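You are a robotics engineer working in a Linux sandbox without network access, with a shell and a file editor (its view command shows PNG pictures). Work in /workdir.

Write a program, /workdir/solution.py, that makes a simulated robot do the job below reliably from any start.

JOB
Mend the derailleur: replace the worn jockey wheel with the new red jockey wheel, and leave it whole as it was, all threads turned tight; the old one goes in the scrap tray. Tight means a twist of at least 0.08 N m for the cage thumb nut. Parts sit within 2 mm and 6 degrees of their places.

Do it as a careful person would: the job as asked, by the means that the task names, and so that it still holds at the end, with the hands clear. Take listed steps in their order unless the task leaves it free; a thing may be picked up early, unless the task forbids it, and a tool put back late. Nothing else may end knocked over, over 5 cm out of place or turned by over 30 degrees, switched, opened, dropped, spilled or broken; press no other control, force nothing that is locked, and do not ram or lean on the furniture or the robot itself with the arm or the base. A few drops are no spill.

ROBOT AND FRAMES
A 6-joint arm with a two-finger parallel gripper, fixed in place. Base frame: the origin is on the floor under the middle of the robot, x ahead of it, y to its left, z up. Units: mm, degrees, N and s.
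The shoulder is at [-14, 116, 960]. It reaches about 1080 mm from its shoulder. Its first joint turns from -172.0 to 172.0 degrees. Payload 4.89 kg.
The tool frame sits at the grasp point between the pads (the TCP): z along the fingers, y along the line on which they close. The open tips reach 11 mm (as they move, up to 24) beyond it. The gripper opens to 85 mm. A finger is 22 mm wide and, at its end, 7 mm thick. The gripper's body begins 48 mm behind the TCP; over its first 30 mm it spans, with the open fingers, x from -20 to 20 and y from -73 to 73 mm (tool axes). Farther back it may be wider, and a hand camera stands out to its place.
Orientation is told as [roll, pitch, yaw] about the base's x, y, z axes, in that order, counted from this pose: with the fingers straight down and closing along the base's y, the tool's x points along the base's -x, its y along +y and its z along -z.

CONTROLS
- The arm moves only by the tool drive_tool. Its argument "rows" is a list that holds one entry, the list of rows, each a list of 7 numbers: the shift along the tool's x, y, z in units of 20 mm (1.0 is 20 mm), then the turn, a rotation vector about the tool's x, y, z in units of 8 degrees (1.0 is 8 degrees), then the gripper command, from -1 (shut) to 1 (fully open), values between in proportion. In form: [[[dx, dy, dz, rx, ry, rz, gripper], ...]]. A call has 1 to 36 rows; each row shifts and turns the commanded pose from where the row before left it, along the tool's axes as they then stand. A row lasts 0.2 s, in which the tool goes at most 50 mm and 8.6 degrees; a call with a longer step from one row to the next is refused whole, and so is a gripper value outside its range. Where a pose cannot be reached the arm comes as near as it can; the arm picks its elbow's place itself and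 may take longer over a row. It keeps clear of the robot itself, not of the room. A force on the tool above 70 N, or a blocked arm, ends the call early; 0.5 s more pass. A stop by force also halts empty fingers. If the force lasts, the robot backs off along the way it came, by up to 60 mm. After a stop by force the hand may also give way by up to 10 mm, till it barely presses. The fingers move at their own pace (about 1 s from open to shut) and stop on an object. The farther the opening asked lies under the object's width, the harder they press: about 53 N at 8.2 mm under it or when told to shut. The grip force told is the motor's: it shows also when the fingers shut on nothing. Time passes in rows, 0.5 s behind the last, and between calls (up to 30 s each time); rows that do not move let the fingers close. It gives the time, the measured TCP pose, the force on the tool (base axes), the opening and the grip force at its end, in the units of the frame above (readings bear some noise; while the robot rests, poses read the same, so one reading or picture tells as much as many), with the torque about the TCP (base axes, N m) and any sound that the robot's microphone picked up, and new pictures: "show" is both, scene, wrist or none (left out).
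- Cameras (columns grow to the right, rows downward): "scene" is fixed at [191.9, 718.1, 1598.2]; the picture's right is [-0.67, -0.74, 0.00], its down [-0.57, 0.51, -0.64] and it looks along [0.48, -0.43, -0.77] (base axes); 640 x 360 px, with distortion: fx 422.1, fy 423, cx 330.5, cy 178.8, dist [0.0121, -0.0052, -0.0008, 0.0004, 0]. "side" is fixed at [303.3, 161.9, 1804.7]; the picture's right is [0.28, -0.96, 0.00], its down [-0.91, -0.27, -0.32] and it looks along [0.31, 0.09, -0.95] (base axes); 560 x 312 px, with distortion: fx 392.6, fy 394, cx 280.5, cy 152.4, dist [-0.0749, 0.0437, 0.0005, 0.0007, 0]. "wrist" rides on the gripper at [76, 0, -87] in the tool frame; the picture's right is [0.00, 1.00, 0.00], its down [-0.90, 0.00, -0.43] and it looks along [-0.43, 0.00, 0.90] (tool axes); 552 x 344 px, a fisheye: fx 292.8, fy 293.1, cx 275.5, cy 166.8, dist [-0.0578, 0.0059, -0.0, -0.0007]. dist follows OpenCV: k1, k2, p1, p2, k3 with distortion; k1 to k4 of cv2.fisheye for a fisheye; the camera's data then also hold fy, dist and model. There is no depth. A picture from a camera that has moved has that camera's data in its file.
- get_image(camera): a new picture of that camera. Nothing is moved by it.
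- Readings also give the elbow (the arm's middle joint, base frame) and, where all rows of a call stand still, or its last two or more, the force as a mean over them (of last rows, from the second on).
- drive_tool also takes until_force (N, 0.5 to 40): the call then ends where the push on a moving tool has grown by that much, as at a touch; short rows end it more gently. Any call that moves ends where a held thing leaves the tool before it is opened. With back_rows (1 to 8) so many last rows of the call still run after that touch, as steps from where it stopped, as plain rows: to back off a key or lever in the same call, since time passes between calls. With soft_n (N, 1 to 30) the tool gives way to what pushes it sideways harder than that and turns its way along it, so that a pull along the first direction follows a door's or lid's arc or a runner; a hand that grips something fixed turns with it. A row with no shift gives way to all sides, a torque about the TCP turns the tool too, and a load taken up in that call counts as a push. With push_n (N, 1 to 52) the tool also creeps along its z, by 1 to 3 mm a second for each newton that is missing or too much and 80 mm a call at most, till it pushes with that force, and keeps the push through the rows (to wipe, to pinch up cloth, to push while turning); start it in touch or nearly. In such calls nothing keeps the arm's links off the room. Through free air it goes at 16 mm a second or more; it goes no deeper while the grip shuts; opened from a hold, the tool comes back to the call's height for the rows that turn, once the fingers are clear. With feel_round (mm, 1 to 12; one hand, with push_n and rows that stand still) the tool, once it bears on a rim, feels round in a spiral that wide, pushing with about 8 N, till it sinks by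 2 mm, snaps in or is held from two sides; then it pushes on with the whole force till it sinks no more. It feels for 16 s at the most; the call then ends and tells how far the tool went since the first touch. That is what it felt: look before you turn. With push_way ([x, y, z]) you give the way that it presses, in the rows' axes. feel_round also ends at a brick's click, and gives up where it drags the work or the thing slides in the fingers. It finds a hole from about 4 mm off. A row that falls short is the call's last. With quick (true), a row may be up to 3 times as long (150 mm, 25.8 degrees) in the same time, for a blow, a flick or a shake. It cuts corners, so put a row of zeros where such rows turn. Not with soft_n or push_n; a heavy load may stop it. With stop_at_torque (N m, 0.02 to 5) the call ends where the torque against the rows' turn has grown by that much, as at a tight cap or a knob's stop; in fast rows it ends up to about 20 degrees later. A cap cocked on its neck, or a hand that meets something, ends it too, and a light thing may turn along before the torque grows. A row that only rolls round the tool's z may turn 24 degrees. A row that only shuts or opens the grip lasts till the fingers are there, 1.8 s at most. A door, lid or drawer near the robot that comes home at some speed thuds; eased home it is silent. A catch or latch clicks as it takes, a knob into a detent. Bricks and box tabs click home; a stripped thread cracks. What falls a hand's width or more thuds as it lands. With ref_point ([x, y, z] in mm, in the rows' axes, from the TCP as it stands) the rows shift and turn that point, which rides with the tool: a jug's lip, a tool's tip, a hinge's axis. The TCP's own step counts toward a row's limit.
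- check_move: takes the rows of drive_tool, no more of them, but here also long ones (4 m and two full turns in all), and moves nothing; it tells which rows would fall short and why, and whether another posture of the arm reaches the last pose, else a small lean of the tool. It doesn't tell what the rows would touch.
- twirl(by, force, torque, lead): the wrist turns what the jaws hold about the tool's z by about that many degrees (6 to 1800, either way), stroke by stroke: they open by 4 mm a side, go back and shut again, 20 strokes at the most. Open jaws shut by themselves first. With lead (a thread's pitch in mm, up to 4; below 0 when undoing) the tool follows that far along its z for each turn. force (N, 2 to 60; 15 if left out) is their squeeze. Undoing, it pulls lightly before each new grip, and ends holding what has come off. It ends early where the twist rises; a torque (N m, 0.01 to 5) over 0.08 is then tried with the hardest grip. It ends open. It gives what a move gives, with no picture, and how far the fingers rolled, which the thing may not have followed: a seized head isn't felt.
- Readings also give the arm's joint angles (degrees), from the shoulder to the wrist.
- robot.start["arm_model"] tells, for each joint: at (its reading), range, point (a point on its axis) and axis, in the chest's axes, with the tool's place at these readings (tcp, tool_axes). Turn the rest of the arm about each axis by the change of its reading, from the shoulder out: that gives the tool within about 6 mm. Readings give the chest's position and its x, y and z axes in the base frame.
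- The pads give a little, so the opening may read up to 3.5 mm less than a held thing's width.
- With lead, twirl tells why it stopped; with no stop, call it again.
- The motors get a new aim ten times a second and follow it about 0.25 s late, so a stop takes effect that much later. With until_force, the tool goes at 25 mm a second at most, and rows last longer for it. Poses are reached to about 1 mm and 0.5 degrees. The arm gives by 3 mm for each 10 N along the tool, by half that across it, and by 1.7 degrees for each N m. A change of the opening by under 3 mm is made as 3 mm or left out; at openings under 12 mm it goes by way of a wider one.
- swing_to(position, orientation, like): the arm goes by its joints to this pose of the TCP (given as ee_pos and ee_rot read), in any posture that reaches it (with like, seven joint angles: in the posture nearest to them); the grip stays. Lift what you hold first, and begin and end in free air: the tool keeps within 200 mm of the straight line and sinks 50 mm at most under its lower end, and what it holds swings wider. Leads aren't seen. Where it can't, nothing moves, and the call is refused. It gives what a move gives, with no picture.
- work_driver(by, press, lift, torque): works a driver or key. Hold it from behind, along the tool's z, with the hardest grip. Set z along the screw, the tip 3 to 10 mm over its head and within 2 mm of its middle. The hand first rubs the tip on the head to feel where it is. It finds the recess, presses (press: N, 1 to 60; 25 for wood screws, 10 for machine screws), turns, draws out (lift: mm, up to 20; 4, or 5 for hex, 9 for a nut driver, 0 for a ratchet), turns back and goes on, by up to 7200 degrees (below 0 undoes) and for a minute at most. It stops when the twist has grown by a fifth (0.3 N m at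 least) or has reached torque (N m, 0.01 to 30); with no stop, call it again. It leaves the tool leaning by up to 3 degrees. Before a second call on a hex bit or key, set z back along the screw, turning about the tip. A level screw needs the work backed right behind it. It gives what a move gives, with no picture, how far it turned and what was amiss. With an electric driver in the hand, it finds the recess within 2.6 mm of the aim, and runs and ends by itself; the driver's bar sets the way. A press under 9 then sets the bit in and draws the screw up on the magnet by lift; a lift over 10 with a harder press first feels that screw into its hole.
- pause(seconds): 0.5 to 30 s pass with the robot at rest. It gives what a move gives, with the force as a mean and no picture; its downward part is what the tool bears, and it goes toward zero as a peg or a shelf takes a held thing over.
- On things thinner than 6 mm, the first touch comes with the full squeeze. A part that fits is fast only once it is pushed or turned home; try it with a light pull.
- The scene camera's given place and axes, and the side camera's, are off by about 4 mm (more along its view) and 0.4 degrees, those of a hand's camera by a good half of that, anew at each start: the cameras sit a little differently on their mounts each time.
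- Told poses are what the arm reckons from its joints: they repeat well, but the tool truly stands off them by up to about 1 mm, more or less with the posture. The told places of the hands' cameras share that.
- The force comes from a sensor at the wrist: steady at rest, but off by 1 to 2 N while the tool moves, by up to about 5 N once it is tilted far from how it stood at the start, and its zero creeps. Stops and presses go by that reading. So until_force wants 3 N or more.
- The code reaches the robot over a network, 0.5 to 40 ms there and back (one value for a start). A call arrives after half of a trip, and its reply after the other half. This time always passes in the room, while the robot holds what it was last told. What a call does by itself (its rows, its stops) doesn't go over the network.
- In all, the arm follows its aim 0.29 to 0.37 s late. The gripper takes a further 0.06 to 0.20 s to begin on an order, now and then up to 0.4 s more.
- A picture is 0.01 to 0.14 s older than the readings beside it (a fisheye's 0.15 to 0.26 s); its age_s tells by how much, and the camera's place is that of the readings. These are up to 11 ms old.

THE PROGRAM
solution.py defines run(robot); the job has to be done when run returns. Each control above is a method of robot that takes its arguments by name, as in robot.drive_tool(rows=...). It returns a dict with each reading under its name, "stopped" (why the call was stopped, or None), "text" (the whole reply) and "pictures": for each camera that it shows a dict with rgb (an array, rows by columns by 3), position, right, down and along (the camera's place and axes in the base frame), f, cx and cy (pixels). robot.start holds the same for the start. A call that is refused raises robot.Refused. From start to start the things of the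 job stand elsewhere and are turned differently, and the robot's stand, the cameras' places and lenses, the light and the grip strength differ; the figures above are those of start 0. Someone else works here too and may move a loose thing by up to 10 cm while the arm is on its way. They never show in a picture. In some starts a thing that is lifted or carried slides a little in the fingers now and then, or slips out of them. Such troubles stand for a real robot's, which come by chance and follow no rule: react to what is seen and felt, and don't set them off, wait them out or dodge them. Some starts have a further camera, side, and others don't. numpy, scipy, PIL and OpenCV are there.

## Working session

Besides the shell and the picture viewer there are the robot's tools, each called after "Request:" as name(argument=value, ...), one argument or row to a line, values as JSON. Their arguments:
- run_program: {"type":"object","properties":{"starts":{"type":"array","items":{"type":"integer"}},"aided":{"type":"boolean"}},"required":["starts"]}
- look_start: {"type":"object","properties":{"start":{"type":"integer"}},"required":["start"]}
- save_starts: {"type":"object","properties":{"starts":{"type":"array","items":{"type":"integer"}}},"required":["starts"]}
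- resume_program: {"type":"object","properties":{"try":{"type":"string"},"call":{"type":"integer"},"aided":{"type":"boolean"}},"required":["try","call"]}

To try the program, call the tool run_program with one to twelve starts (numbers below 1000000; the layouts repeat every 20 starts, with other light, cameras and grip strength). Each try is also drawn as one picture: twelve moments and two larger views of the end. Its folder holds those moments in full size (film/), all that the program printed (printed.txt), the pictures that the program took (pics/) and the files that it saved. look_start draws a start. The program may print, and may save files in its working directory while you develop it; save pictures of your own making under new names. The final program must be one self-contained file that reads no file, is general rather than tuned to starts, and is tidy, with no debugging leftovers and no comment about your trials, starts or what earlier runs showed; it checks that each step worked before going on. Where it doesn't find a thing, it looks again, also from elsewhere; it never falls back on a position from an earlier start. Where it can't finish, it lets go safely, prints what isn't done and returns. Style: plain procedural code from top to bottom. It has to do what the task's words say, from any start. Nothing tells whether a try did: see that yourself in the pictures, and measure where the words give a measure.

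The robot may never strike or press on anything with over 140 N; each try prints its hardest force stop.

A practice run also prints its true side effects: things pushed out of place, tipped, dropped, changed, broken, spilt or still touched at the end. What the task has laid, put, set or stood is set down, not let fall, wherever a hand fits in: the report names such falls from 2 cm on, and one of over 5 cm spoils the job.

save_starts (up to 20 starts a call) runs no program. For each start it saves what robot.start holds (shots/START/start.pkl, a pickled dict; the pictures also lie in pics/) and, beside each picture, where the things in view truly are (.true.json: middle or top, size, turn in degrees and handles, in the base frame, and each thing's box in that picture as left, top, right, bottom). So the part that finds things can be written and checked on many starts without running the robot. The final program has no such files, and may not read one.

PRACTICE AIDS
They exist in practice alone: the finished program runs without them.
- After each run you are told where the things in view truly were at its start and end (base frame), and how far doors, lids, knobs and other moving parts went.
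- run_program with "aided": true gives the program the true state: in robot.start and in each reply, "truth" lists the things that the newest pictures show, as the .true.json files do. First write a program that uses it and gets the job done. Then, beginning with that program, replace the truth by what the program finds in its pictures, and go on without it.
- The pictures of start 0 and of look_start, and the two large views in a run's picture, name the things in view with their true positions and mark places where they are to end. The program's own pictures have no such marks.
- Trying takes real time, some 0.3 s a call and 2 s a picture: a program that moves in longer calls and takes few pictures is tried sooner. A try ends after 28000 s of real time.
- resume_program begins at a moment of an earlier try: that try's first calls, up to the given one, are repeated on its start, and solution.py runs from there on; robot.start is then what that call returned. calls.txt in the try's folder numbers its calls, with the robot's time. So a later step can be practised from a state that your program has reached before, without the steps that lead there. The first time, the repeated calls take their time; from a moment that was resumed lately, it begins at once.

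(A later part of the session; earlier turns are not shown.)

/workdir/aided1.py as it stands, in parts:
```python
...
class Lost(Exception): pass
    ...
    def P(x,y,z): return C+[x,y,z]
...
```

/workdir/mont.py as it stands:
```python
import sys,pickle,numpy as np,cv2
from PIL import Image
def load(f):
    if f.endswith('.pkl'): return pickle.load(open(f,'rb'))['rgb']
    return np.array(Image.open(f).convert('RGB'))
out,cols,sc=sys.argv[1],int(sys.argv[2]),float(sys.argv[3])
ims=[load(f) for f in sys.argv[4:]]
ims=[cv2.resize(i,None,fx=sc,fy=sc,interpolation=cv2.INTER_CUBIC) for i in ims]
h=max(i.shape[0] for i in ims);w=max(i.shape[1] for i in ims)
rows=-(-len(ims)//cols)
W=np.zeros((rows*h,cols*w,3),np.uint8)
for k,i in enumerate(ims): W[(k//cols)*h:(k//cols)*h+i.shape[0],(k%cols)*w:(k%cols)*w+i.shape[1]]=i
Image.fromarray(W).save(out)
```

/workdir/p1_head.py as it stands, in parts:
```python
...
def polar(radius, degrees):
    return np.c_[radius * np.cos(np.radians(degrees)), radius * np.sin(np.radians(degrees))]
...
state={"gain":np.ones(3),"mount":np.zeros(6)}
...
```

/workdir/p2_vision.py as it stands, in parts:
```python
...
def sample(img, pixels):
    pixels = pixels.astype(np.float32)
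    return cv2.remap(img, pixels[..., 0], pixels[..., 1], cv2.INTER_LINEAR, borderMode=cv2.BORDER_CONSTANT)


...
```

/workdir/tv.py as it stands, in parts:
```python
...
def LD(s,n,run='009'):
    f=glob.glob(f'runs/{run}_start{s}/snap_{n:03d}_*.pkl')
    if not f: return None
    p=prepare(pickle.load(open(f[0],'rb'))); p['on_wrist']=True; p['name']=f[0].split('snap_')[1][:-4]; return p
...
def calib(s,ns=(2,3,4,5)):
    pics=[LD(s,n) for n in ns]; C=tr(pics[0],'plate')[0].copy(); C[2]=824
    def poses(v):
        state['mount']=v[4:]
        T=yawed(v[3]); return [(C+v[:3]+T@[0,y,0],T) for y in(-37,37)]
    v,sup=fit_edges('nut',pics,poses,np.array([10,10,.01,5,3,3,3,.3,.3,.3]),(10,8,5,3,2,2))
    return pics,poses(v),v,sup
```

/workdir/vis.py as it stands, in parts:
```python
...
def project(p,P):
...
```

View /workdir/v/a.png

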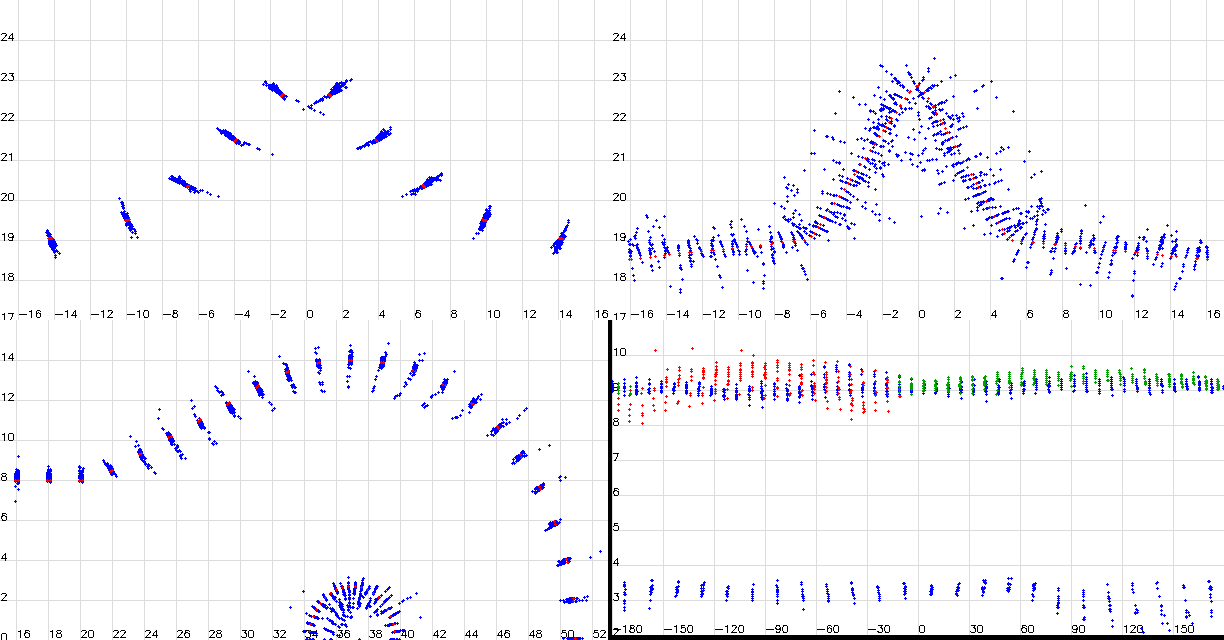

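```bash
cd /workdir
cat > t3.py <<'E'
exec(open('tv.py').read())
res={}
def ring(p,c,r0,r1):
    a=np.arange(0,360,10); P=np.vstack([np.c_[polar(r,a),0*a] for r in np.linspace(r0,r1,3)])+c
    return sample(p['img'],project(p,P[None]))[0]
def st(name,px):
    h=cv2.cvtColor(px[None]/255,cv2.COLOR_RGB2HSV)[0]; h[:,0]=(h[:,0]+60)%360-60
    res.setdefault(name,[]).append(np.median(h,0))
for s in (1,2,3,4,5,6,10,15):
    pics,poses,v,sup=calib(s); state['mount']=v[4:]
    for n in range(1,39):
        p=LD(s,n)
        if p is None: continue
        for t in p['truth']:
            if 'centre' not in t: continue
            c=np.array(t['centre']); u=project(p,c)
            if not(40<u[0]<510 and 30<u[1]<190): continue
            if 'nut' in t['name']: st('nut',ring(p,c+[0,0,7],5,8))
            if 'red' in t['name'] and n<27: st('red',ring(p,c+[0,0,1],15,18))
            if 'worn' in t['name'] and n>=17: st('worn',ring(p,c+[0,0,1],15,17))
            if 'worn' in t['name'] and n<6: st('worn0',ring(p,c+[0,0,1],16,17))
            if 'black' in t['name'] and n<6: st('black0',ring(p,c+[0,0,1],16,17))
            if 'black' in t['name'] and 17<=n<27: st('black',ring(p,c+[0,0,1],15,17))
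            if 'tray' in t['name']: st('tray',ring(p,c+[0,0,-10],28,32))
            if 'jig' in t['name']: st('jig',ring(p,c+[-50,0,-28],2,12))
            if 'board' in t['name'] and n<3: st('bar',ring(p,c+[-83,215.5,9.5],0,2))
for k,a in res.items():
    a=np.array(a); print(k,len(a),'H',np.percentile(a[:,0],[0,5,50,95,100]).round(),'S',np.percentile(a[:,1],[0,5,50,95,100]).round(2),'V',np.percentile(a[:,2],[0,5,50,95,100]).round(2))
E
python3 t3.py; ls runs/002_start0/*.pkl | head -20; python3 mont.py v/m.png 4 0.55 shots/{0,2,7,8,9,11,13,17}/pics/*wrist.png shots/{0,2,7,8,9,11,13,17}/pics/*scene.png
```

```text
black0 32 H [ 48.  53.  72.  94. 101.] S [0.1  0.15 0.19 0.25 0.25] V [0.15 0.15 0.29 0.41 0.42]
red 54 H [4. 4. 6. 7. 8.] S [0.57 0.67 0.86 0.88 0.89] V [0.62 0.64 0.72 0.78 0.81]
nut 171 H [205. 210. 216. 219. 220.] S [0.69 0.73 0.79 0.83 0.85] V [0.28 0.34 0.62 0.94 1.06]
worn0 32 H [33. 33. 39. 62. 95.] S [0.39 0.4  0.5  0.55 0.55] V [0.37 0.4  0.5  0.62 0.66]
jig 158 H [ 76. 185. 199. 205. 217.] S [0.08 0.26 0.37 0.4  0.76] V [0.25 0.35 0.39 0.46 0.62]
bar 16 H [41. 41. 44. 49. 52.] S [0.42 0.44 0.5  0.54 0.54] V [0.69 0.69 0.73 0.8  0.8 ]
tray 73 H [38. 39. 43. 49. 50.] S [0.69 0.74 0.81 0.88 0.92] V [0.58 0.6  0.64 0.7  0.73]
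black 25 H [ 43.  43.  55.  92. 139.] S [0.07 0.08 0.18 0.29 0.3 ] V [0.16 0.17 0.18 0.34 0.35]
worn 30 H [31. 31. 33. 36. 36.] S [0.56 0.57 0.61 0.64 0.66] V [0.45 0.46 0.5  0.59 0.61]
runs/002_start0/snap_a0.pkl
runs/002_start0/snap_a1.pkl
runs/002_start0/snap_a10.pkl
runs/002_start0/snap_a11.pkl
runs/002_start0/snap_a12.pkl
runs/002_start0/snap_a13.pkl
runs/002_start0/snap_a2.pkl
runs/002_start0/snap_a3.pkl
runs/002_start0/snap_a4.pkl
runs/002_start0/snap_a5.pkl
runs/002_start0/snap_a6.pkl
runs/002_start0/snap_a7.pkl
runs/002_start0/snap_a8.pkl
runs/002_start0/snap_a9.pkl
```

View /workdir/v/m.png

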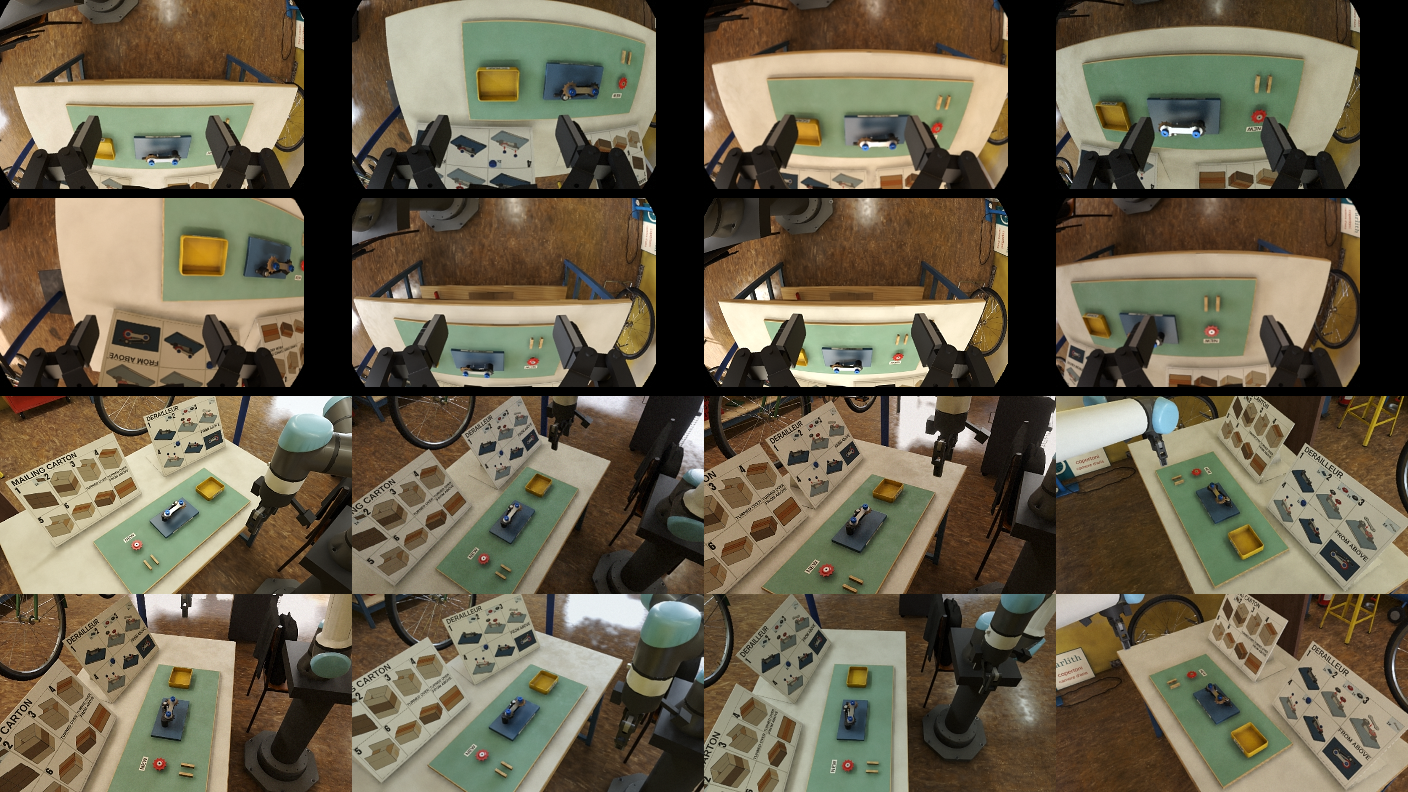

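```bash
cd /workdir && for s in 1 3 4 6 15; do grep "force on the tool changed" runs/009_start$s/printed.txt | cut -c1-110 | head -9 | awk '{printf "z%s Fz%s gap%s | ", $7,$15,$21} END {print ""}'; done; grep -h twirl runs/009_start*/printed.txt | awk '{print $11}' | sort -n | tr '\n' ' '; echo; grep twirl runs/009_start3/printed.txt | cut -c1-420 | sed -n '1p;4p;9p;11p'; python3 - <<'E'
import pickle
for s in range(20):
    r=pickle.load(open(f'shots/{s}/start.pkl','rb')); print(s,r['ee_pos'],r['ee_rot'],r['joint angles'],r['chest position'])
print([k for k in r], r['arm_model'].keys() if hasattr(r['arm_model'],'keys') else '')
print([ (j['range']) for j in r['arm_model']['joints']] if 'joints' in r['arm_model'] else r['arm_model'])
E
```

```text
z840.9 Fz-0.1 gap0.0 | z781.3 Fz-0.2 gap18.8 | z783.1 Fz-0.1 gap18.8 | z786.7 Fz0.6 gap15.9 | z777.7 Fz0.1 gap45.6 | z837.5 Fz0.8 gap45.6 | z839.1 Fz0.3 gap15.9 | z854.8 Fz-0.3 gap18.8 | z854.4 Fz-0.7 gap18.8 | 
z840.8 Fz0.9 gap0.0 | z779.2 Fz0.9 gap18.7 | z779.2 Fz0.8 gap18.7 | z787.3 Fz1.0 gap16.1 | z778.0 Fz1.3 gap46.0 | z836.6 Fz0.2 gap45.5 | z787.3 Fz0.5 gap29.9 | z837.9 Fz1.3 gap16.1 | z850.2 Fz0.5 gap18.7 | 
z841.2 Fz1.0 gap0.0 | z783.7 Fz1.3 gap18.7 | z781.0 Fz1.4 gap18.7 | z787.0 Fz1.8 gap16.0 | z778.3 Fz1.2 gap45.5 | z837.3 Fz1.4 gap45.5 | z838.3 Fz1.4 gap16.0 | z850.5 Fz0.7 gap18.7 | z850.0 Fz2.1 gap18.7 | 
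z841.6 Fz0.6 gap0.0 | z781.3 Fz0.2 gap18.8 | z779.3 Fz0.3 gap18.8 | z786.5 Fz0.7 gap16.0 | z778.4 Fz0.6 gap45.6 | z828.5 Fz0.8 gap45.6 | z788.0 Fz0.7 gap30.0 | z838.7 Fz0.7 gap16.0 | z850.5 Fz0.3 gap18.8 | 
z840.7 Fz0.9 gap0.0 | z780.4 Fz0.3 gap18.7 | z778.7 Fz0.5 gap18.7 | z786.5 Fz0.6 gap16.1 | z777.9 Fz0.8 gap45.6 | z837.9 Fz0.6 gap45.6 | z838.7 Fz0.9 gap16.1 | z849.9 Fz0.7 gap18.7 | z851.0 Fz0.6 gap18.7 | 
-140.9 -140.5 -140.4 -140.3 -139.0 -138.9 -132.9 -132.7 -130.7 -130.4 -130.4 -130.3 -130.1 -130.0 -130.0 -129.9 -129.8 -129.7 -129.6 -129.5 -20.0 11.6 18.8 23.8 24.4 24.5 25.0 25.6 27.8 28.3 158.9 159.2 159.3 160.0 160.0 160.1 160.1 160.1 160.3 160.4 168.8 169.0 169.0 169.2 169.2 169.3 169.4 169.4 169.4 169.5 169.6 169.6 169.7 169.7 169.7 169.7 169.7 169.8 169.8 169.9 169.9 169.9 170.0 170.0 170.0 170.1 170.1 170.1 170.1 170.2 170.2 170.2 170.2 170.3 170.3 170.5 170.5 170.6 170.6 170.7 170.7 170.8 170.8 171.1 171.2 171.2 
twirl t 103.2 p 679.8 262.7 846.4 r -0.4 -0.6 160.4 F 0.2 1.03 -0.31 T -0.14 0.04 0.02 gap 28.9 gf 0.0 fingers rolled: -881.0 | strokes: 7
twirl t 321.0 p 680.3 336.7 846.1 r -0.4 -0.5 171.2 F 0.33 -0.02 0.46 T -0.04 0.03 0.01 gap 28.9 gf 0.1 fingers rolled: -891.0 | strokes: 7
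twirl t 725.1 p 680.1 262.9 845.6 r 0.6 -0.1 25.6 F 0.81 0.03 -0.07 T 0.0 0.15 0.0 gap 28.9 gf 0.0 fingers rolled: 232.0 | strokes: 4 | stopped: the twist at the wrist rose to the torque asked for
twirl t 866.7 p 680.0 336.8 845.2 r -0.2 -0.4 -130.4 F 0.3 0.28 0.14 T -0.02 0.04 -0.01 gap 28.9 gf 0.1 fingers rolled: 900.0 | strokes: 6
0 [302.1, 314.5, 1066.0] [0.0, 0.0, 0.1] [32.6, -15.5, 0.0, 114.5, 99.0, 90.0, 32.5] [-0.0, 0.0, 960.1]
1 [594.9, -152.2, 1061.9] [0.0, 0.0, 0.0] [-29.8, 7.5, 0.0, 93.9, 101.4, 90.0, -29.8] [-0.1, -0.1, 960.1]
2 [542.6, 139.4, 1078.5] [0.0, 0.0, 0.0] [0.6, -0.3, 0.0, 99.8, 99.4, 90.0, 0.6] [-0.0, 0.2, 960.0]
3 [440.7, -117.2, 1101.1] [0.0, 0.0, 0.0] [-36.8, -15.8, 0.0, 109.6, 93.7, 90.0, -36.7] [-0.2, 0.0, 960.2]
4 [542.2, -141.8, 1117.3] [0.0, -0.1, 0.0] [-31.9, -1.0, 0.0, 94.7, 93.9, 89.9, -31.9] [-0.0, -0.1, 959.9]
5 [333.7, 360.3, 1017.7] [0.0, 0.0, -0.1] [35.6, -5.4, 0.0, 113.8, 108.3, 90.0, 35.7] [0.0, -0.1, 960.1]
6 [584.2, 73.4, 1014.9] [0.1, 0.0, 0.0] [-6.7, 5.5, 0.0, 103.3, 108.8, 89.9, -6.7] [-0.0, 0.0, 960.0]
7 [396.0, 282.6, 1043.6] [0.1, 0.1, 0.0] [22.2, -8.4, 0.0, 112.4, 103.9, 89.9, 22.2] [0.2, 0.1, 960.0]
8 [463.4, 413.6, 1025.0] [0.0, 0.0, 0.0] [32.3, 11.6, 0.0, 94.6, 106.2, 90.0, 32.3] [0.1, -0.0, 960.0]
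9 [632.1, 2.6, 1028.5] [0.0, -0.1, 0.0] [-13.3, 10.7, 0.0, 95.2, 105.9, 90.0, -13.3] [-0.1, -0.1, 960.2]
10 [277.2, 340.1, 1093.1] [0.0, -0.1, 0.1] [38.1, -15.0, 0.0, 110.2, 95.2, 90.0, 38.0] [-0.0, 0.1, 960.0]
11 [237.2, 387.9, 1047.4] [-0.1, 0.0, 0.0] [47.1, -10.4, 0.0, 113.5, 103.0, 90.0, 47.1] [-0.1, -0.2, 959.9]
12 [435.2, 378.5, 1038.3] [0.0, 0.1, 0.1] [30.7, 5.1, 0.0, 100.1, 105.1, 90.0, 30.6] [-0.1, -0.2, 960.0]
13 [211.3, 385.7, 1087.1] [0.0, 0.0, -0.1] [49.7, -13.3, 0.0, 109.8, 96.6, 90.0, 49.7] [0.1, 0.1, 960.1]
14 [488.6, 210.4, 1058.7] [0.0, 0.0, 0.0] [9.8, -3.3, 0.0, 105.6, 102.3, 90.0, 9.8] [0.1, -0.2, 960.1]
15 [391.7, 253.1, 1066.8] [0.0, 0.0, 0.0] [18.6, -12.4, 0.0, 112.1, 99.7, 90.0, 18.6] [0.1, -0.0, 959.9]
16 [636.1, 30.3, 1056.2] [0.0, -0.1, 0.1] [-10.4, 10.5, 0.0, 91.3, 101.8, 90.0, -10.5] [0.1, 0.1, 960.0]
17 [394.1, 487.8, 1046.4] [0.0, 0.0, 0.0] [42.5, 12.7, 0.0, 90.0, 102.7, 90.0, 42.5] [-0.1, -0.0, 959.9]
18 [216.1, 413.5, 1045.5] [0.1, 0.0, 0.1] [51.6, -8.1, 0.0, 111.9, 103.9, 89.9, 51.6] [0.0, -0.0, 959.8]
19 [557.4, 59.9, 1009.8] [0.0, 0.0, 0.0] [-8.6, 1.9, 0.0, 107.9, 109.8, 90.0, -8.7] [-0.1, -0.0, 960.1]
['stopped', 'text', 'clock', 'ee_pos', 'ee_rot', 'wrist_force', 'ft_torque', 'finger_gap', 'grasp_force', 'joint angles', 'elbow', 'chest position', 'chest axes', 'pictures', 'arm_model'] dict_keys(['at', 'range', 'point', 'axis', 'slides', 'tcp', 'tool_axes'])
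{'at': [-8.64, 1.88, 0.0, 107.95, 109.84, 90.04, -8.67], 'range': [[-170.0, 170.0], [-95.0, 112.0], [0.0, 0.0], [2.0, 164.0], [-66.0, 273.0], [-170.0, 170.0], [-175.0, 175.0]], 'point': [[60.0, 0.0, 0.0], [80.7, 136.4, 0.0], [80.7, 136.4, 0.0], [74.8, 4.8, 424.8], [439.4, -50.5, 291.8], [458.5, 75.0, 291.8], [557.3, 59.9, 191.8]], 'axis': [[0.0, 0.0, 1.0], [0.1502, 0.9887, 0.0], [0.0, 0.0, 0.0], [0.1502, 0.9887, 0.0], [-0.1502, -0.9887, 0.0], [-0.9887, 0.1502, -0.0003], [0.0002, -0.0007, -1.0]], 'slides': [False, False, False, False, False, False, False], 'tcp': [557.4, 59.8, 49.8], 'tool_axes': [[-1.0, -0.0006, -0.0002], [-0.0006, 1.0, -0.0007], [0.0002, -0.0007, -1.0]]}
```

```bash
cd /workdir && cat > p1_head.py <<'E'
"""Replace the worn jockey wheel of a derailleur with the new red one.

The wrist camera finds each part by its outline, on the bench and in the hand.
Heights are checked by touch. Lengths are in mm, angles in degrees. A pose is a
centre and a turn (a rotation matrix, which is a mere yaw for a level thing).
"""
from collections import namedtuple

import cv2
import numpy as np
from scipy.optimize import least_squares
from scipy.spatial.transform import Rotation

UP = np.array([0.0, 0.0, 1.0])
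TOOL_AXES = np.diag([-1.0, 1.0, -1.0])

# The green board and the derailleur in its jig. Heights count from the nuts' centres.
BOARD_SIZE = (300.0, 640.0)
BOARD_COLOUR = np.array([115.0, 155.0, 115.0])
STUD_SPACING = 74.0
PLATE_SEAT, WHEEL_SEAT, BOARD_TOP = -8.5, -14.0, -72.0
STUD_TIP, THREAD_START, TRAVEL = 4.0, 5.0, 45.0
TOOTH = 360 / 11

Pose = namedtuple("Pose", "centre turn")
Kind = namedtuple("Kind", "outline symmetry height width hues saturations tint")


class Trouble(Exception):
    """A step went wrong in a way that another attempt may mend."""


# What has been learnt of the cameras, the bench and the hand.
camera = {"gain": np.ones(3), "mount": np.zeros(6)}
bench = {}
hand = {}


# ---------------------------------------------------------------- geometry

def turned(rotation_vector):
    return Rotation.from_rotvec(rotation_vector, degrees=True).as_matrix()


def yawed(yaw):
    return turned(yaw * UP)


def rotation_vector(turn):
    return Rotation.from_matrix(turn).as_rotvec(degrees=True)


def yaw_of(turn):
    return np.degrees(np.arctan2(turn[1, 0] - turn[0, 1], turn[0, 0] + turn[1, 1]))


def tilt_of(turn):
    return np.degrees(np.arccos(np.clip(turn[2, 2], -1, 1)))


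def nearest_yaw(yaw, symmetry, wanted):
    """Of the yaws that look alike, the one nearest to the wanted one."""
    return wanted + (yaw - wanted + symmetry / 2) % symmetry - symmetry / 2


def apart(a, b):
    """The level distance between points."""
    return np.linalg.norm((a - b)[..., :2], axis=-1)


def at_height(point, z):
    return np.array([point[0], point[1], z])


# ---------------------------------------------------------------- outlines of the things

def arc(radius, degrees):
    return np.c_[radius * np.cos(np.radians(degrees)), radius * np.sin(np.radians(degrees))]


def prism(corners, top, bottom, pitch):
    """Rows of x, y, outward normal, top and bottom, along corners that have the solid on their left."""
    ring = np.vstack([corners, corners[0]])
    length = np.r_[0, np.cumsum(np.linalg.norm(np.diff(ring, axis=0), axis=1))]
    count = round(length[-1] / pitch)
    marks = (np.arange(count) + 0.5) * length[-1] / count
    before, points, after = (np.c_[np.interp(marks + d, length, ring[:, 0]), np.interp(marks + d, length, ring[:, 1])]
                             for d in (-0.3, 0, 0.3))
    along = (after - before) / np.linalg.norm(after - before, axis=1, keepdims=True)
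    return np.c_[points, along[:, 1], -along[:, 0], np.full(count, top), np.full(count, bottom)]


def disc(radius, top, bottom):
    return prism(arc(radius, np.arange(0, 360, 5)), top, bottom, 1.2)


def hole(radius, height, x=0):
    return prism(arc(radius, np.arange(360, 0, -5)) + (x, 0), height, height, 0.8)


def block(half_x, half_y, half_z, x=0):
    corners = np.array([(1, -1), (1, 1), (-1, 1), (-1, -1)]) * (half_x, half_y) + (x, 0)
    return prism(corners, half_z, -half_z, 3)


def wheel_outline(angles, radii):
    """Teeth of the given profile, one of them along y, round the metal bearing."""
    degrees = np.arange(0, 360, 0.5)
    teeth = arc(np.interp(degrees, angles, radii, period=TOOTH), degrees + 90)
    return np.vstack([prism(teeth, 1.1, -1.1, 1.5), hole(8.2, 4)])


def plate_outline():
    """A waisted strip along x with a hole in each round end."""
    x = STUD_SPACING / 2
    end = np.vstack([(21, -8.1), arc(14, np.arange(-118, 119, 4)) + (x, 0), (21, 8.1)])
    return np.vstack([prism(np.vstack([end, -end]), 1.5, -1.5, 2), hole(2.7, 1.5, x), hole(2.7, 1.5, -x)])


# Each is gripped across its y. The tint weighs red, green and blue so that the thing stands out.
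NUT = Kind(np.vstack([disc(9.15, 7, 7), disc(9.4, 6.6, -1.5), hole(3.2, 7)]), 0, 14, 19,
           (198, 235), (0.5, 1), (-0.7, -0.3, 1))
PLATE = Kind(plate_outline(), 180, 3, 16, (-60, 85), (0, 1), None)
WORN_WHEEL = Kind(wheel_outline([-16.4, -6, 0, 5], [18.6, 19.1, 23, 19.1]), TOOTH, 8, 46,
                  (22, 40), (0.35, 0.72), None)
NEW_WHEEL = Kind(wheel_outline([-16.4, -8, 0, 8], [18.8, 19.8, 23.3, 19.8]), TOOTH, 8, 46,
                 (-15, 18), (0.3, 1), (1, -1, 0))
TRAY = Kind(block(45, 55, 14), 180, 28, 110, (34, 58), (0.6, 1), (0.7, 0.3, -1))
RESTS = Kind(np.vstack([block(4, 22, 5.75, x) for x in (-15.5, 15.5)]), 180, 11.5, 44,
             (28, 60), (0.25, 0.7), (1, -0.7, 0))
E
cat > p2_vision.py <<'E'


# ---------------------------------------------------------------- pictures

def greenish(img, least):
    r, g, b = cv2.split(cv2.GaussianBlur(img, (0, 0), 1.0) + 5)
    return (g * g > least ** 2 * r * b) & (g > r) & (g > b)


def prepare(raw, on_wrist):
    """A picture with its colours balanced on the green board."""
    img = np.asarray(raw["rgb"], np.float32)
    green = greenish(img, 1.15)
    if green.mean() > 0.03:
        camera["gain"] = BOARD_COLOUR / np.median(img[green], axis=0)
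    return dict(raw, img=(img * camera["gain"]).astype(np.float32), on_wrist=on_wrist,
                axes=np.array([raw["right"], raw["down"], raw["along"]], float),
                position=np.array(raw["position"], float))


def project(pic, points):
    """The pixels of points in the base frame; the wrist camera's mount is corrected."""
    local = (points - pic["position"]) @ pic["axes"].T
    if pic["on_wrist"]:
        local = (local - camera["mount"][:3]) @ turned(camera["mount"][3:])
    x, y, z = np.moveaxis(local, -1, 0)
    k = pic.get("dist", np.zeros(5))
    if pic.get("model") == "fisheye":
        radius = np.hypot(x, y) + 1e-9
        angle = np.arctan2(radius, z)
        scale = angle * np.polyval([k[3], k[2], k[1], k[0], 1], angle ** 2) / radius
    else:
        z = np.maximum(z, 1.0)
        scale = np.polyval([k[1], k[0], 1], np.minimum((x * x + y * y) / (z * z), 1.0)) / z
    return np.stack([pic["cx"] + pic["f"] * x * scale, pic["cy"] + pic.get("fy", pic["f"]) * y * scale], -1)


def sample(img, pixels):
    pixels = pixels.astype(np.float32)
    return cv2.remap(img.astype(np.float32), pixels[..., 0], pixels[..., 1], cv2.INTER_LINEAR)


def level_grid(centre, half, step=1.0):
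    """The points of a level square round centre: rows go along x, columns along y."""
    ticks = np.arange(-round(half / step), round(half / step) + 1) * step
    x, y = np.meshgrid(ticks, ticks, indexing="ij")
    return centre + np.stack([x, y, 0 * x], -1)


def coloured(pic, kind):
    """Where the picture has the colour of a kind of thing."""
    hue, saturation, _ = cv2.split(cv2.cvtColor(pic["img"], cv2.COLOR_RGB2HSV))
    return (((hue - kind.hues[0]) % 360 <= kind.hues[1] - kind.hues[0])
            & (saturation >= kind.saturations[0]) & (saturation <= kind.saturations[1]))


def tinted(pic, kind):
    """The picture in the tint that sets a kind of thing off, or in all colours for a dull thing."""
    if kind.tint is None:
        return 10 * np.sqrt(pic["img"])
    return np.maximum(pic["img"] @ np.float32(kind.tint), 0)


def find_board(pic):
    """The board's rough pose, its y along its length; its known width gives its distance."""
    grid = level_grid(at_height(pic["position"] + 600 * pic["axes"][2], pic["position"][2] - 500), 800, 2)
    green = sample(greenish(pic["img"], 1.2), project(pic, grid)) > 0.5
    green = cv2.morphologyEx(green.astype(np.uint8), cv2.MORPH_OPEN, np.ones((3, 3), np.uint8))
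    contours, _ = cv2.findContours(green, cv2.RETR_EXTERNAL, cv2.CHAIN_APPROX_SIMPLE)
    if not contours:
        return None
    corners = cv2.boxPoints(cv2.minAreaRect(max(contours, key=cv2.contourArea)))
    corners = grid[0, 0] + 2 * np.c_[corners[:, ::-1], np.zeros(4)]
    short, long = sorted(np.diff(corners[:3], axis=0), key=np.linalg.norm)
    if not 1.6 * np.linalg.norm(short) < np.linalg.norm(long) < 2.35 * np.linalg.norm(short):
        return None
    centre = pic["position"] + (corners.mean(0) - pic["position"]) * BOARD_SIZE[0] / np.linalg.norm(short)
    return Pose(centre, yawed(nearest_yaw(np.degrees(np.arctan2(short[1], short[0])), 180, 0)))


# ---------------------------------------------------------------- searching for an outline

def edge_field(pic, kind, grid):
    """On a level grid: the edges' doubled directions (two layers) and the thing's colour."""
    pixels = project(pic, grid)
    flat = np.atleast_3d(cv2.GaussianBlur(sample(tinted(pic, kind), pixels), (0, 0), 1.2))
    slope = np.gradient(flat, axis=0) + 1j * np.gradient(flat, axis=1)
    edge = (slope ** 2).sum(-1) / ((np.abs(slope) ** 2).sum(-1) + 16)
    return np.dstack([edge.real, edge.imag, sample(coloured(pic, kind), pixels)]).astype(np.float32)


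def stencil(kind, yaw, half):
    """Weights that give an edge field a score of 1 where it shows the thing at this yaw."""
    turn = yawed(yaw)[:2, :2]
    points, normals = kind.outline[:, :2] @ turn.T, kind.outline[:, 2:4] @ turn.T
    doubled = (normals @ [1, 1j]) ** 2
    weights = np.zeros((2 * half + 1, 2 * half + 1, 3), np.float32)
    for layer, (inset, weight) in enumerate([(0, 0.6 * doubled.real), (0, 0.6 * doubled.imag), (1.5, 0.4)]):
        cells = np.round(points - inset * normals).astype(int) + half
        np.add.at(weights[..., layer], (cells[:, 0], cells[:, 1]), weight / len(points))
    return weights


def search(kind, pics, around, reach, heights, avoid=()):
    """The level pose within reach that matches the pictures best, and its score."""
    size = np.linalg.norm(kind.outline[:, :2], axis=1).max()
    half = int(size) + 2
    yaws = np.linspace(0, kind.symmetry, int(np.radians(kind.symmetry) * size / 2) + 1, endpoint=False)
    places = level_grid(around, reach)
    handicap = 0.0003 * apart(places, around) + sum(apart(places, other) < 12 for other in avoid)
    best, best_score = None, -np.inf
    for z in heights:
        grid = level_grid(at_height(around, z + kind.outline[0, 4]), reach + half)
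        field = sum(edge_field(pic, kind, grid) for pic in pics) / len(pics)
        for yaw in yaws:
            score = cv2.matchTemplate(field, stencil(kind, yaw, half), cv2.TM_CCORR)
            cell = np.unravel_index(np.argmax(score - handicap), score.shape)
            if score[cell] > best_score:
                best, best_score = Pose(at_height(places[cell], z), yawed(yaw)), score[cell]
    return best, best_score


# ---------------------------------------------------------------- fitting an outline

def outline_seen(kind, pose, pic):
    """A thing's outline as a camera sees it: points and outward normals in the thing's own frame."""
    xy, normal, top, bottom = np.split(kind.outline, [2, 4, 5], axis=1)
    eye = (pic["position"] - pose.centre) @ pose.turn
    wall_shows = ((eye[:2] - xy) * normal).sum(1, keepdims=True) > 0
    return np.c_[xy, np.where(wall_shows, bottom, top)], np.c_[normal, 0 * top]


def pixels_of(pic, pose, points):
    return project(pic, pose.centre + points @ pose.turn.T)


def find_edges(pic, kind, pose, reach):
    """For each outline point, the picture's best edge within reach (pixels) across the outline."""
    points, normals = outline_seen(kind, pose, pic)
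    pixels = pixels_of(pic, pose, points)
    along = pixels_of(pic, pose, points + 0.3 * np.cross(UP, normals)) - pixels
    across = along[:, ::-1] * [1, -1] / (np.linalg.norm(along, axis=1, keepdims=True) + 1e-9)
    across *= np.sign((across * (pixels_of(pic, pose, points + 0.3 * normals) - pixels)).sum(1, keepdims=True))
    offsets = np.arange(-10 * reach - 8, 10 * reach + 9) / 10
    img = cv2.GaussianBlur(tinted(pic, kind), (0, 0), 0.6)
    profile = sample(img, pixels[:, None] + offsets[:, None] * across[:, None])
    fading, offsets = profile[:, :-16] - profile[:, 16:], offsets[8:-8]
    strength = np.linalg.norm(fading, axis=-1) if kind.tint is None else fading
    best = np.argmax(strength * (1 - 0.25 * (offsets / reach) ** 2), axis=1)
    in_picture = np.all((pixels > 4) & (pixels < np.array(img.shape[1::-1]) - 5), axis=1)
    found = in_picture & (strength[np.arange(len(best)), best] > 6) & (np.abs(offsets[best]) < reach - 0.15)
    return points[found], (pixels + offsets[best, None] * across)[found], across[found]


def fit_outlines(kind, pics, poses_of, spread, reaches):
    """Fit the parameters of poses_of, each likely within its spread of zero, to the pictures' edges.

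    Gives the parameters and the share of the outlines that lies on an edge.
    """
    def misses(values):
        return np.concatenate([((pixels_of(pic, pose, points) - pixels) * across).sum(1)
                               for pose, views in zip(poses_of(values), edges)
                               for pic, (points, pixels, across) in zip(pics, views)])

    spread = np.array(spread, float)
    fitted = np.zeros(len(spread))
    for reach in reaches:
        edges = [[find_edges(pic, kind, pose, reach) for pic in pics] for pose in poses_of(fitted)]
        for _ in range(3):
            weight = 1 / np.hypot(1, 4 * misses(fitted) / reach)
            fitted = least_squares(lambda v: np.r_[weight * misses(v), v / spread], fitted, x_scale=spread).x
    return fitted, np.sum(np.abs(misses(fitted)) < 0.9) / (len(kind.outline) * len(pics) * len(edges))


def refine(kind, pics, rough, spread):
    """A pose and its support from a rough pose; spread is along and about the thing's own axes."""
    def poses_of(v):
        return [Pose(rough.centre + rough.turn @ v[:3], rough.turn @ turned(v[3:]))]

    spread = np.array(spread, float)
    if not kind.symmetry:
        spread[5] = 0.01
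    fitted, support = fit_outlines(kind, pics, poses_of, spread, (6, 4, 3, 2, 2))
    return poses_of(fitted)[0], support
E
cat > tv.py <<'E'
import glob,pickle,sys,time
exec(open('p1_head.py').read()); exec(open('p2_vision.py').read())
import vis
def LD(s,n,run='009'):
    f=glob.glob(f'runs/{run}_start{s}/snap_{n:03d}_*.pkl')
    if not f: return None
    p=prepare(pickle.load(open(f[0],'rb')),True); p['name']=f[0].split('snap_')[1][:-4]; return p
def tr(p,name): return [np.array(t['centre']) for t in p['truth'] if name in t['name'] and 'centre' in t]
def orth(p,c,half,step): return np.clip(sample(p['img'],project(p,level_grid(np.array(c,float),half,step))),0,255).astype(np.uint8)
def draw(p,kind,pose,half=32,sc=5,img=None):
    uv0=project(p,pose.centre); o=np.round(uv0).astype(int)-half
    M=np.float32([[sc,0,-o[0]*sc],[0,sc,-o[1]*sc]])
    im=np.clip(cv2.warpAffine(p['img'] if img is None else img,M,(int(2*half*sc),int(2*half*sc)),flags=cv2.INTER_CUBIC),0,255).astype(np.uint8)
    if kind is not None:
        pts,_=outline_seen(kind,pose,p)
        for u in (pixels_of(p,pose,pts)-o)*sc: cv2.circle(im,tuple(np.round(u).astype(int)),1,(255,0,255),-1)
    return im
def calib(s,ns=(2,3,4,5)):
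    pics=[LD(s,n) for n in ns]; C=tr(pics[0],'plate')[0].copy(); C[2]=824
    def poses(v):
        camera['mount']=v[4:]
        T=yawed(v[3]); return [Pose(C+v[:3]+T@[0,y,0],T) for y in(-37,37)]
    v,sup=fit_outlines(NUT,pics,poses,np.array([10,10,.01,5,3,3,3,.3,.3,.3]),(10,8,5,3,2,2))
    return pics,poses(v),v,sup
def eul(T): return Rotation.from_matrix(T).as_euler('xyz',degrees=True).round(1)
E
cat > t4.py <<'E'
exec(open('tv.py').read())
import json
for s in range(20):
    r=pickle.load(open(f'shots/{s}/start.pkl','rb'))
    tj=json.load(open(glob.glob(f'shots/{s}/pics/*scene.true.json')[0])); tj=tj if isinstance(tj,list) else tj['things']
    b=np.array([t for t in tj if 'board' in t['name']][0]['centre']); b[2]=752
    o=''
    for cam in ('scene','side','wrist'):
        p=prepare(r['pictures'][cam],cam=='wrist'); q=find_board(p)
        o+=f' | {cam} '+('None' if q is None else f'{(q.centre-b).round()} {yaw_of(q.turn):.1f}')
    print(s,o)
E
time python3 t4.py
```

```text
0  | scene [ 5. 10.  4.] 0.0 | side [-0.  5. -4.] 0.0 | wrist [-16.   2.  22.] 0.0Traceback (most recent call last):
  File "/workdir/t4.py", line 6, in <module>
    b=np.array([t for t in tj if 'board' in t['name']][0]['centre']); b[2]=752
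               ~~~~~~~~~~~~~~~~~~~~~~~~~~~~~~~~~~~~~~~^^^
IndexError: list index out of range

real	0m1.094s
user	0m0.897s
sys	0m0.203s
```

```bash
cd /workdir && python3 - <<'E'
s=open('t4.py').read()
s=s.replace("""    tj=json.load(open(glob.glob(f'shots/{s}/pics/*scene.true.json')[0])); tj=tj if isinstance(tj,list) else tj['things']
    b=np.array([t for t in tj if 'board' in t['name']][0]['centre']); b[2]=752""","""    tj=[]
    for f in glob.glob(f'shots/{s}/pics/*.true.json'):
        j=json.load(open(f)); tj+=j if isinstance(j,list) else j['things']
    b=np.array([t for t in tj if t['name']=='cage plate'][0]['centre'])-[15,0,0]; b[2]=752""")
open('t4.py','w').write(s)
E
time python3 t4.py
```

```text
0  | scene [ 5. 10.  4.] 0.0 | side [-0.  5. -4.] 0.0 | wrist [-16.   2.  22.] 0.0
1  | scene [ 4.  0. -4.] 0.0 | side [ -6.  -2. -17.] 0.0 | wrist [ -8. -66.   1.] 0.0
2  | scene [ 11. -12.  -9.] 0.7 | side [ -8.  -0. -24.] 0.0 | wrist [-1.  2. -2.] 0.0
3  | scene [ 10. -11.  -7.] 0.0 | side [ 11.   1. -23.] 0.0 | wrist [ -1. -14.  -2.] -0.2
4  | scene [ 3.  2. -7.] 0.0 | side [ 0. -3.  0.] 0.0 | wrist [ -6. -48.   4.] 0.0
5  | scene [-3. 11. -3.] 0.0 | side [-70.   8. 143.] 0.0 | wrist [-1. -4.  3.] -0.3
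6  | scene [  8.  17. -10.] 0.0 | side [  6. -10. -32.] 0.0 | wrist [ -3. -14.   1.] 0.2
7  | scene [  9. -10. -15.] 0.0 | side [-44.  -3.  85.] 0.0 | wrist [-24. -30.  54.] -0.3
8  | scene [  7.  16. -14.] 0.0 | side [ -3.  -6. -28.] 0.0 | wrist [ 2.  3. -3.] 0.0
9  | scene [ -1. -17.  -4.] 0.0 | side [-3.  0.  5.] 0.0 | wrist [ -2. -42.   0.] 0.0
10  | scene [  9.   1. -17.] 0.0 | side [ -2.   6. -21.] 0.0 | wrist [-36.  12.  24.] 0.2
11  | scene [  5. -14.   1.] 0.0 | side [ -1.   3. -18.] 0.0 | wrist [-58.  37.  38.] -0.2
12  | scene [  8.  16. -10.] -0.5 | side [  7.   8. -28.] 0.0 | wrist [-1.  1. -4.] 0.0
13  | scene [  9. -19.  -6.] 0.0 | side [ 4. -1. -7.] 0.0 | wrist [-58.  21.  40.] 0.0
14  | scene [ 4. -1.  3.] 0.0 | side [  4.   4. -10.] 0.0 | wrist [-22. -30.  78.] 0.2
15  | scene [ 12.  18. -34.] 0.0 | side [-10.   9. -33.] 0.0 | wrist [ -1. -10.   1.] -0.2
16  | scene [2. 1. 1.] 0.0 | side [ -2.   3. -10.] 0.0 | wrist [-4. -8.  2.] 0.0
17  | scene [ -4.  18. -17.] 0.4 | side [  1.   7. -13.] 0.0 | wrist [ 3. -1. -0.] 0.0
18  | scene [  8. -16.   3.] 0.3 | side [ 16.  12. -41.] 0.0 | wrist [-20.  44.  18.] 0.3
19  | scene [ 10. -10.  -9.] 0.0 | side [  5.   6. -30.] 0.0 | wrist [-2. -2.  2.] 0.0
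real	0m3.650s
user	0m3.353s
sys	0m0.571s
```

```bash
cd /workdir && cat > t5.py <<'E'
exec(open('tv.py').read())
K={'nut':NUT,'red j':NEW_WHEEL,'worn':WORN_WHEEL,'plate':PLATE,'tray':TRAY,'rests':RESTS}
for s in (1,4,15):
    camera['mount']=np.zeros(6)
    pics=[LD(s,1),LD(s,2)]; C=tr(pics[0],'plate')[0]; b=find_board(pics[0]); print(s,'board',(b.centre-C).round(),yaw_of(b.turn))
    t=time.time(); found=[]
    for i in range(3):
        q,sc=search(NUT,pics,b.centre,150,b.centre[2]+np.arange(8,110,6),found); found.append(q.centre); print('  nut',(q.centre-C).round(),round(sc,2))
    pics2,poses,v,sup=calib(s); camera['mount']=v[4:]; print(' t',round(time.time()-t,1))
    for name,ns,half in (('red j',(1,2),330),('tray',(1,2),330),('rests',(1,2),330),('plate',(1,2),100),('worn',(2,4),100),('worn',(21,),100),('worn',(17,),100),('plate',(27,),60),('red j',(22,23),60),('red j',(26,),60),('nut',(31,),60),('tray',(20,),60)):
        ps=[LD(s,n) for n in ns]; t=time.time(); k=K[name]
        hs=752+k.height/2+np.array([0,6,12] if half>200 or len(ns)==1 and ns[0] not in(17,26) else np.arange(0,70,6))
        around=b.centre if half>200 else np.array(ps[-1]['ee_pos'])
        q,sc=search(k,ps,around,half,hs)
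        r,sup=refine(k,ps,q,[4,4,4,1,1,10])
        q2,sc2=search(k,ps,around,half,hs,[q.centre+[dx,dy,0] for dx in(-12,0,12) for dy in (-12,0,12)])
        print('  ',name,ns,'score %.2f next %.2f'%(sc,sc2),(r.centre-C).round(1),eul(r.turn),'sup %.2f'%sup,'t %.1f'%(time.time()-t))
E
time python3 t5.py
```

```text
1 board [-19.   1. -62.] 0.0
  nut [ -0. -38.  -0.] 0.97
  nut [-4. 38. 12.] 0.97
  nut [  9.  43. -24.] 0.93
 t 2.3
   red j (1, 2) score 0.79 next 0.16 [ -5.2 200.7 -48. ] [-0.6  0.3 16.8] sup 1.00 t 3.1
   tray (1, 2) score 0.82 next 0.49 [   9.5 -230.7  -53.9] [ 1.  -0.7  1. ] sup 0.89 t 30.0
   rests (1, 2) score 0.80 next 0.41 [-95.4 199.5 -56.9] [-0.1 -1.5 90.4] sup 0.93 t 19.1
   plate (1, 2) score 0.49 next 0.45 [-0.  -0.   3.1] [-0.3  0.  90.5] sup 0.73 t 16.0
   worn (2, 4) score 0.26 next 0.21 [  0.6 -37.1  -4.5] [ 0.4 -0.1 16.4] sup 0.55 t 1.5
   worn (21,) score 0.68 next 0.15 [   6.1 -224.6  -55.8] [ 0.  -0.5 16.5] sup 0.88 t 0.4
   worn (17,) score 0.68 next 0.50 [ -0.3 -36.7  -3.9] [ 0.1 -0.5 17.1] sup 0.83 t 1.3
   plate (27,) score 0.84 next 0.47 [-97.6 199.9 -48.7] [-0.  -0.1 90.3] sup 0.99 t 2.7
   red j (22, 23) score 0.87 next 0.27 [ -4.8 200.1 -47.8] [ 0.1 -0.3 16.7] sup 1.00 t 0.9
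   red j (26,) score 0.83 next 0.49 [ -0.6 -36.5  -3.4] [-0.  -0.2 16.3] sup 0.96 t 0.7
   nut (31,) score 0.98 next 0.44 [-104.6  -37.5  -58. ] [ 0.3 -0.1 -0. ] sup 0.89 t 0.1
   tray (20,) score 0.55 next 0.42 [   5.9 -225.2  -49. ] [-0.2  0.2 -0. ] sup 0.59 t 4.1
4 board [-18.  -0. -64.] 0.0
  nut [  1. -40.  -2.] 0.96
  nut [-1. 36.  4.] 0.96
  nut [ 12.  41. -32.] 0.91
 t 2.1
   red j (1, 2) score 0.76 next 0.16 [ -5.6 202.2 -49.3] [-0.3  0.4 16.9] sup 0.99 t 2.9
   tray (1, 2) score 0.79 next 0.47 [   9.4 -230.   -54. ] [ 0.9 -0.4  1. ] sup 0.87 t 29.6
   rests (1, 2) score 0.78 next 0.40 [-96.4 200.1 -56.7] [-0.  -1.7 90.6] sup 0.98 t 18.4
   plate (1, 2) score 0.54 next 0.43 [-0.3  0.1  3.2] [-0.2  0.1 90.4] sup 0.71 t 16.5
   worn (2, 4) score 0.25 next 0.20 [  0.4 -36.9  -4.8] [ 0.2 -0.4 16.7] sup 0.56 t 1.6
   worn (21,) score 0.66 next 0.15 [   5.7 -224.6  -55.9] [ 0.  -0.3 17. ] sup 0.82 t 0.4
   worn (17,) score 0.67 next 0.48 [  0.1 -36.8  -4.6] [ 0.3 -0.4 16.9] sup 0.84 t 1.3
   plate (27,) score 0.82 next 0.47 [-96.7 201.  -48.7] [-0.  -0.3 90.1] sup 0.98 t 2.7
   red j (22, 23) score 0.87 next 0.28 [ -4.1 200.3 -48. ] [ 0.1 -0.2 16.8] sup 1.00 t 0.9
   red j (26,) score 0.84 next 0.49 [ -0.6 -36.7  -4.4] [ 0.1 -0.2 16.5] sup 0.95 t 0.8
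   nut (31,) score 0.98 next 0.36 [-104.4  -36.5  -58.4] [0.3 0.1 0. ] sup 0.88 t 0.1
   tray (20,) score 0.54 next 0.45 [   6.1 -224.6  -49.4] [-0.1  0.4  0.5] sup 0.62 t 4.5
15 board [-18.   3. -62.] 0.0
  nut [-1. 38.  6.] 0.96
  nut [ -1. -38.   6.] 0.96
  nut [ 10.  43. -24.] 0.91
 t 2.4
   red j (1, 2) score 0.78 next 0.17 [ -6.7 200.7 -46.5] [-0.6  0.4 16.4] sup 0.99 t 3.1
   tray (1, 2) score 0.74 next 0.44 [   8.  -229.5  -53.6] [ 0.9 -0.3  1. ] sup 0.89 t 29.2
   rests (1, 2) score 0.77 next 0.41 [-96.7 199.4 -55. ] [-0.1 -1.4 90.1] sup 0.96 t 18.5
   plate (1, 2) score 0.53 next 0.45 [-0.3  0.4  1.9] [ 0.   0.1 90.4] sup 0.73 t 16.8
   worn (2, 4) score 0.27 next 0.20 [ -0.1 -36.8  -4.5] [ 0.3 -0.1 16.3] sup 0.55 t 1.7
   worn (21,) score 0.68 next 0.17 [   6.4 -225.1  -58.6] [ 0.  -0.3 16. ] sup 0.86 t 0.4
   worn (17,) score 0.70 next 0.48 [  0.4 -36.4  -5.4] [ 0.4  0.3 17.1] sup 0.90 t 1.3
   plate (27,) score 0.79 next 0.47 [-97.4 200.8 -49.1] [ 0.1 -0.3 90.3] sup 1.00 t 2.6
   red j (22, 23) score 0.87 next 0.28 [ -5.  200.2 -47.8] [ 0.2  0.1 16.5] sup 1.00 t 0.9
   red j (26,) score 0.84 next 0.49 [ -0.7 -36.3  -4.4] [ 0.2 -0.1 16.2] sup 0.97 t 0.7
   nut (31,) score 0.98 next 0.35 [-104.   -38.   -58.1] [0.5 0.  0. ] sup 0.91 t 0.1
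   tray (20,) score 0.52 next 0.46 [   5.4 -224.4  -49.5] [-0.2  0.2  0.2] sup 0.57 t 4.4
real	4m7.618s
user	4m7.603s
sys	0m1.556s
```

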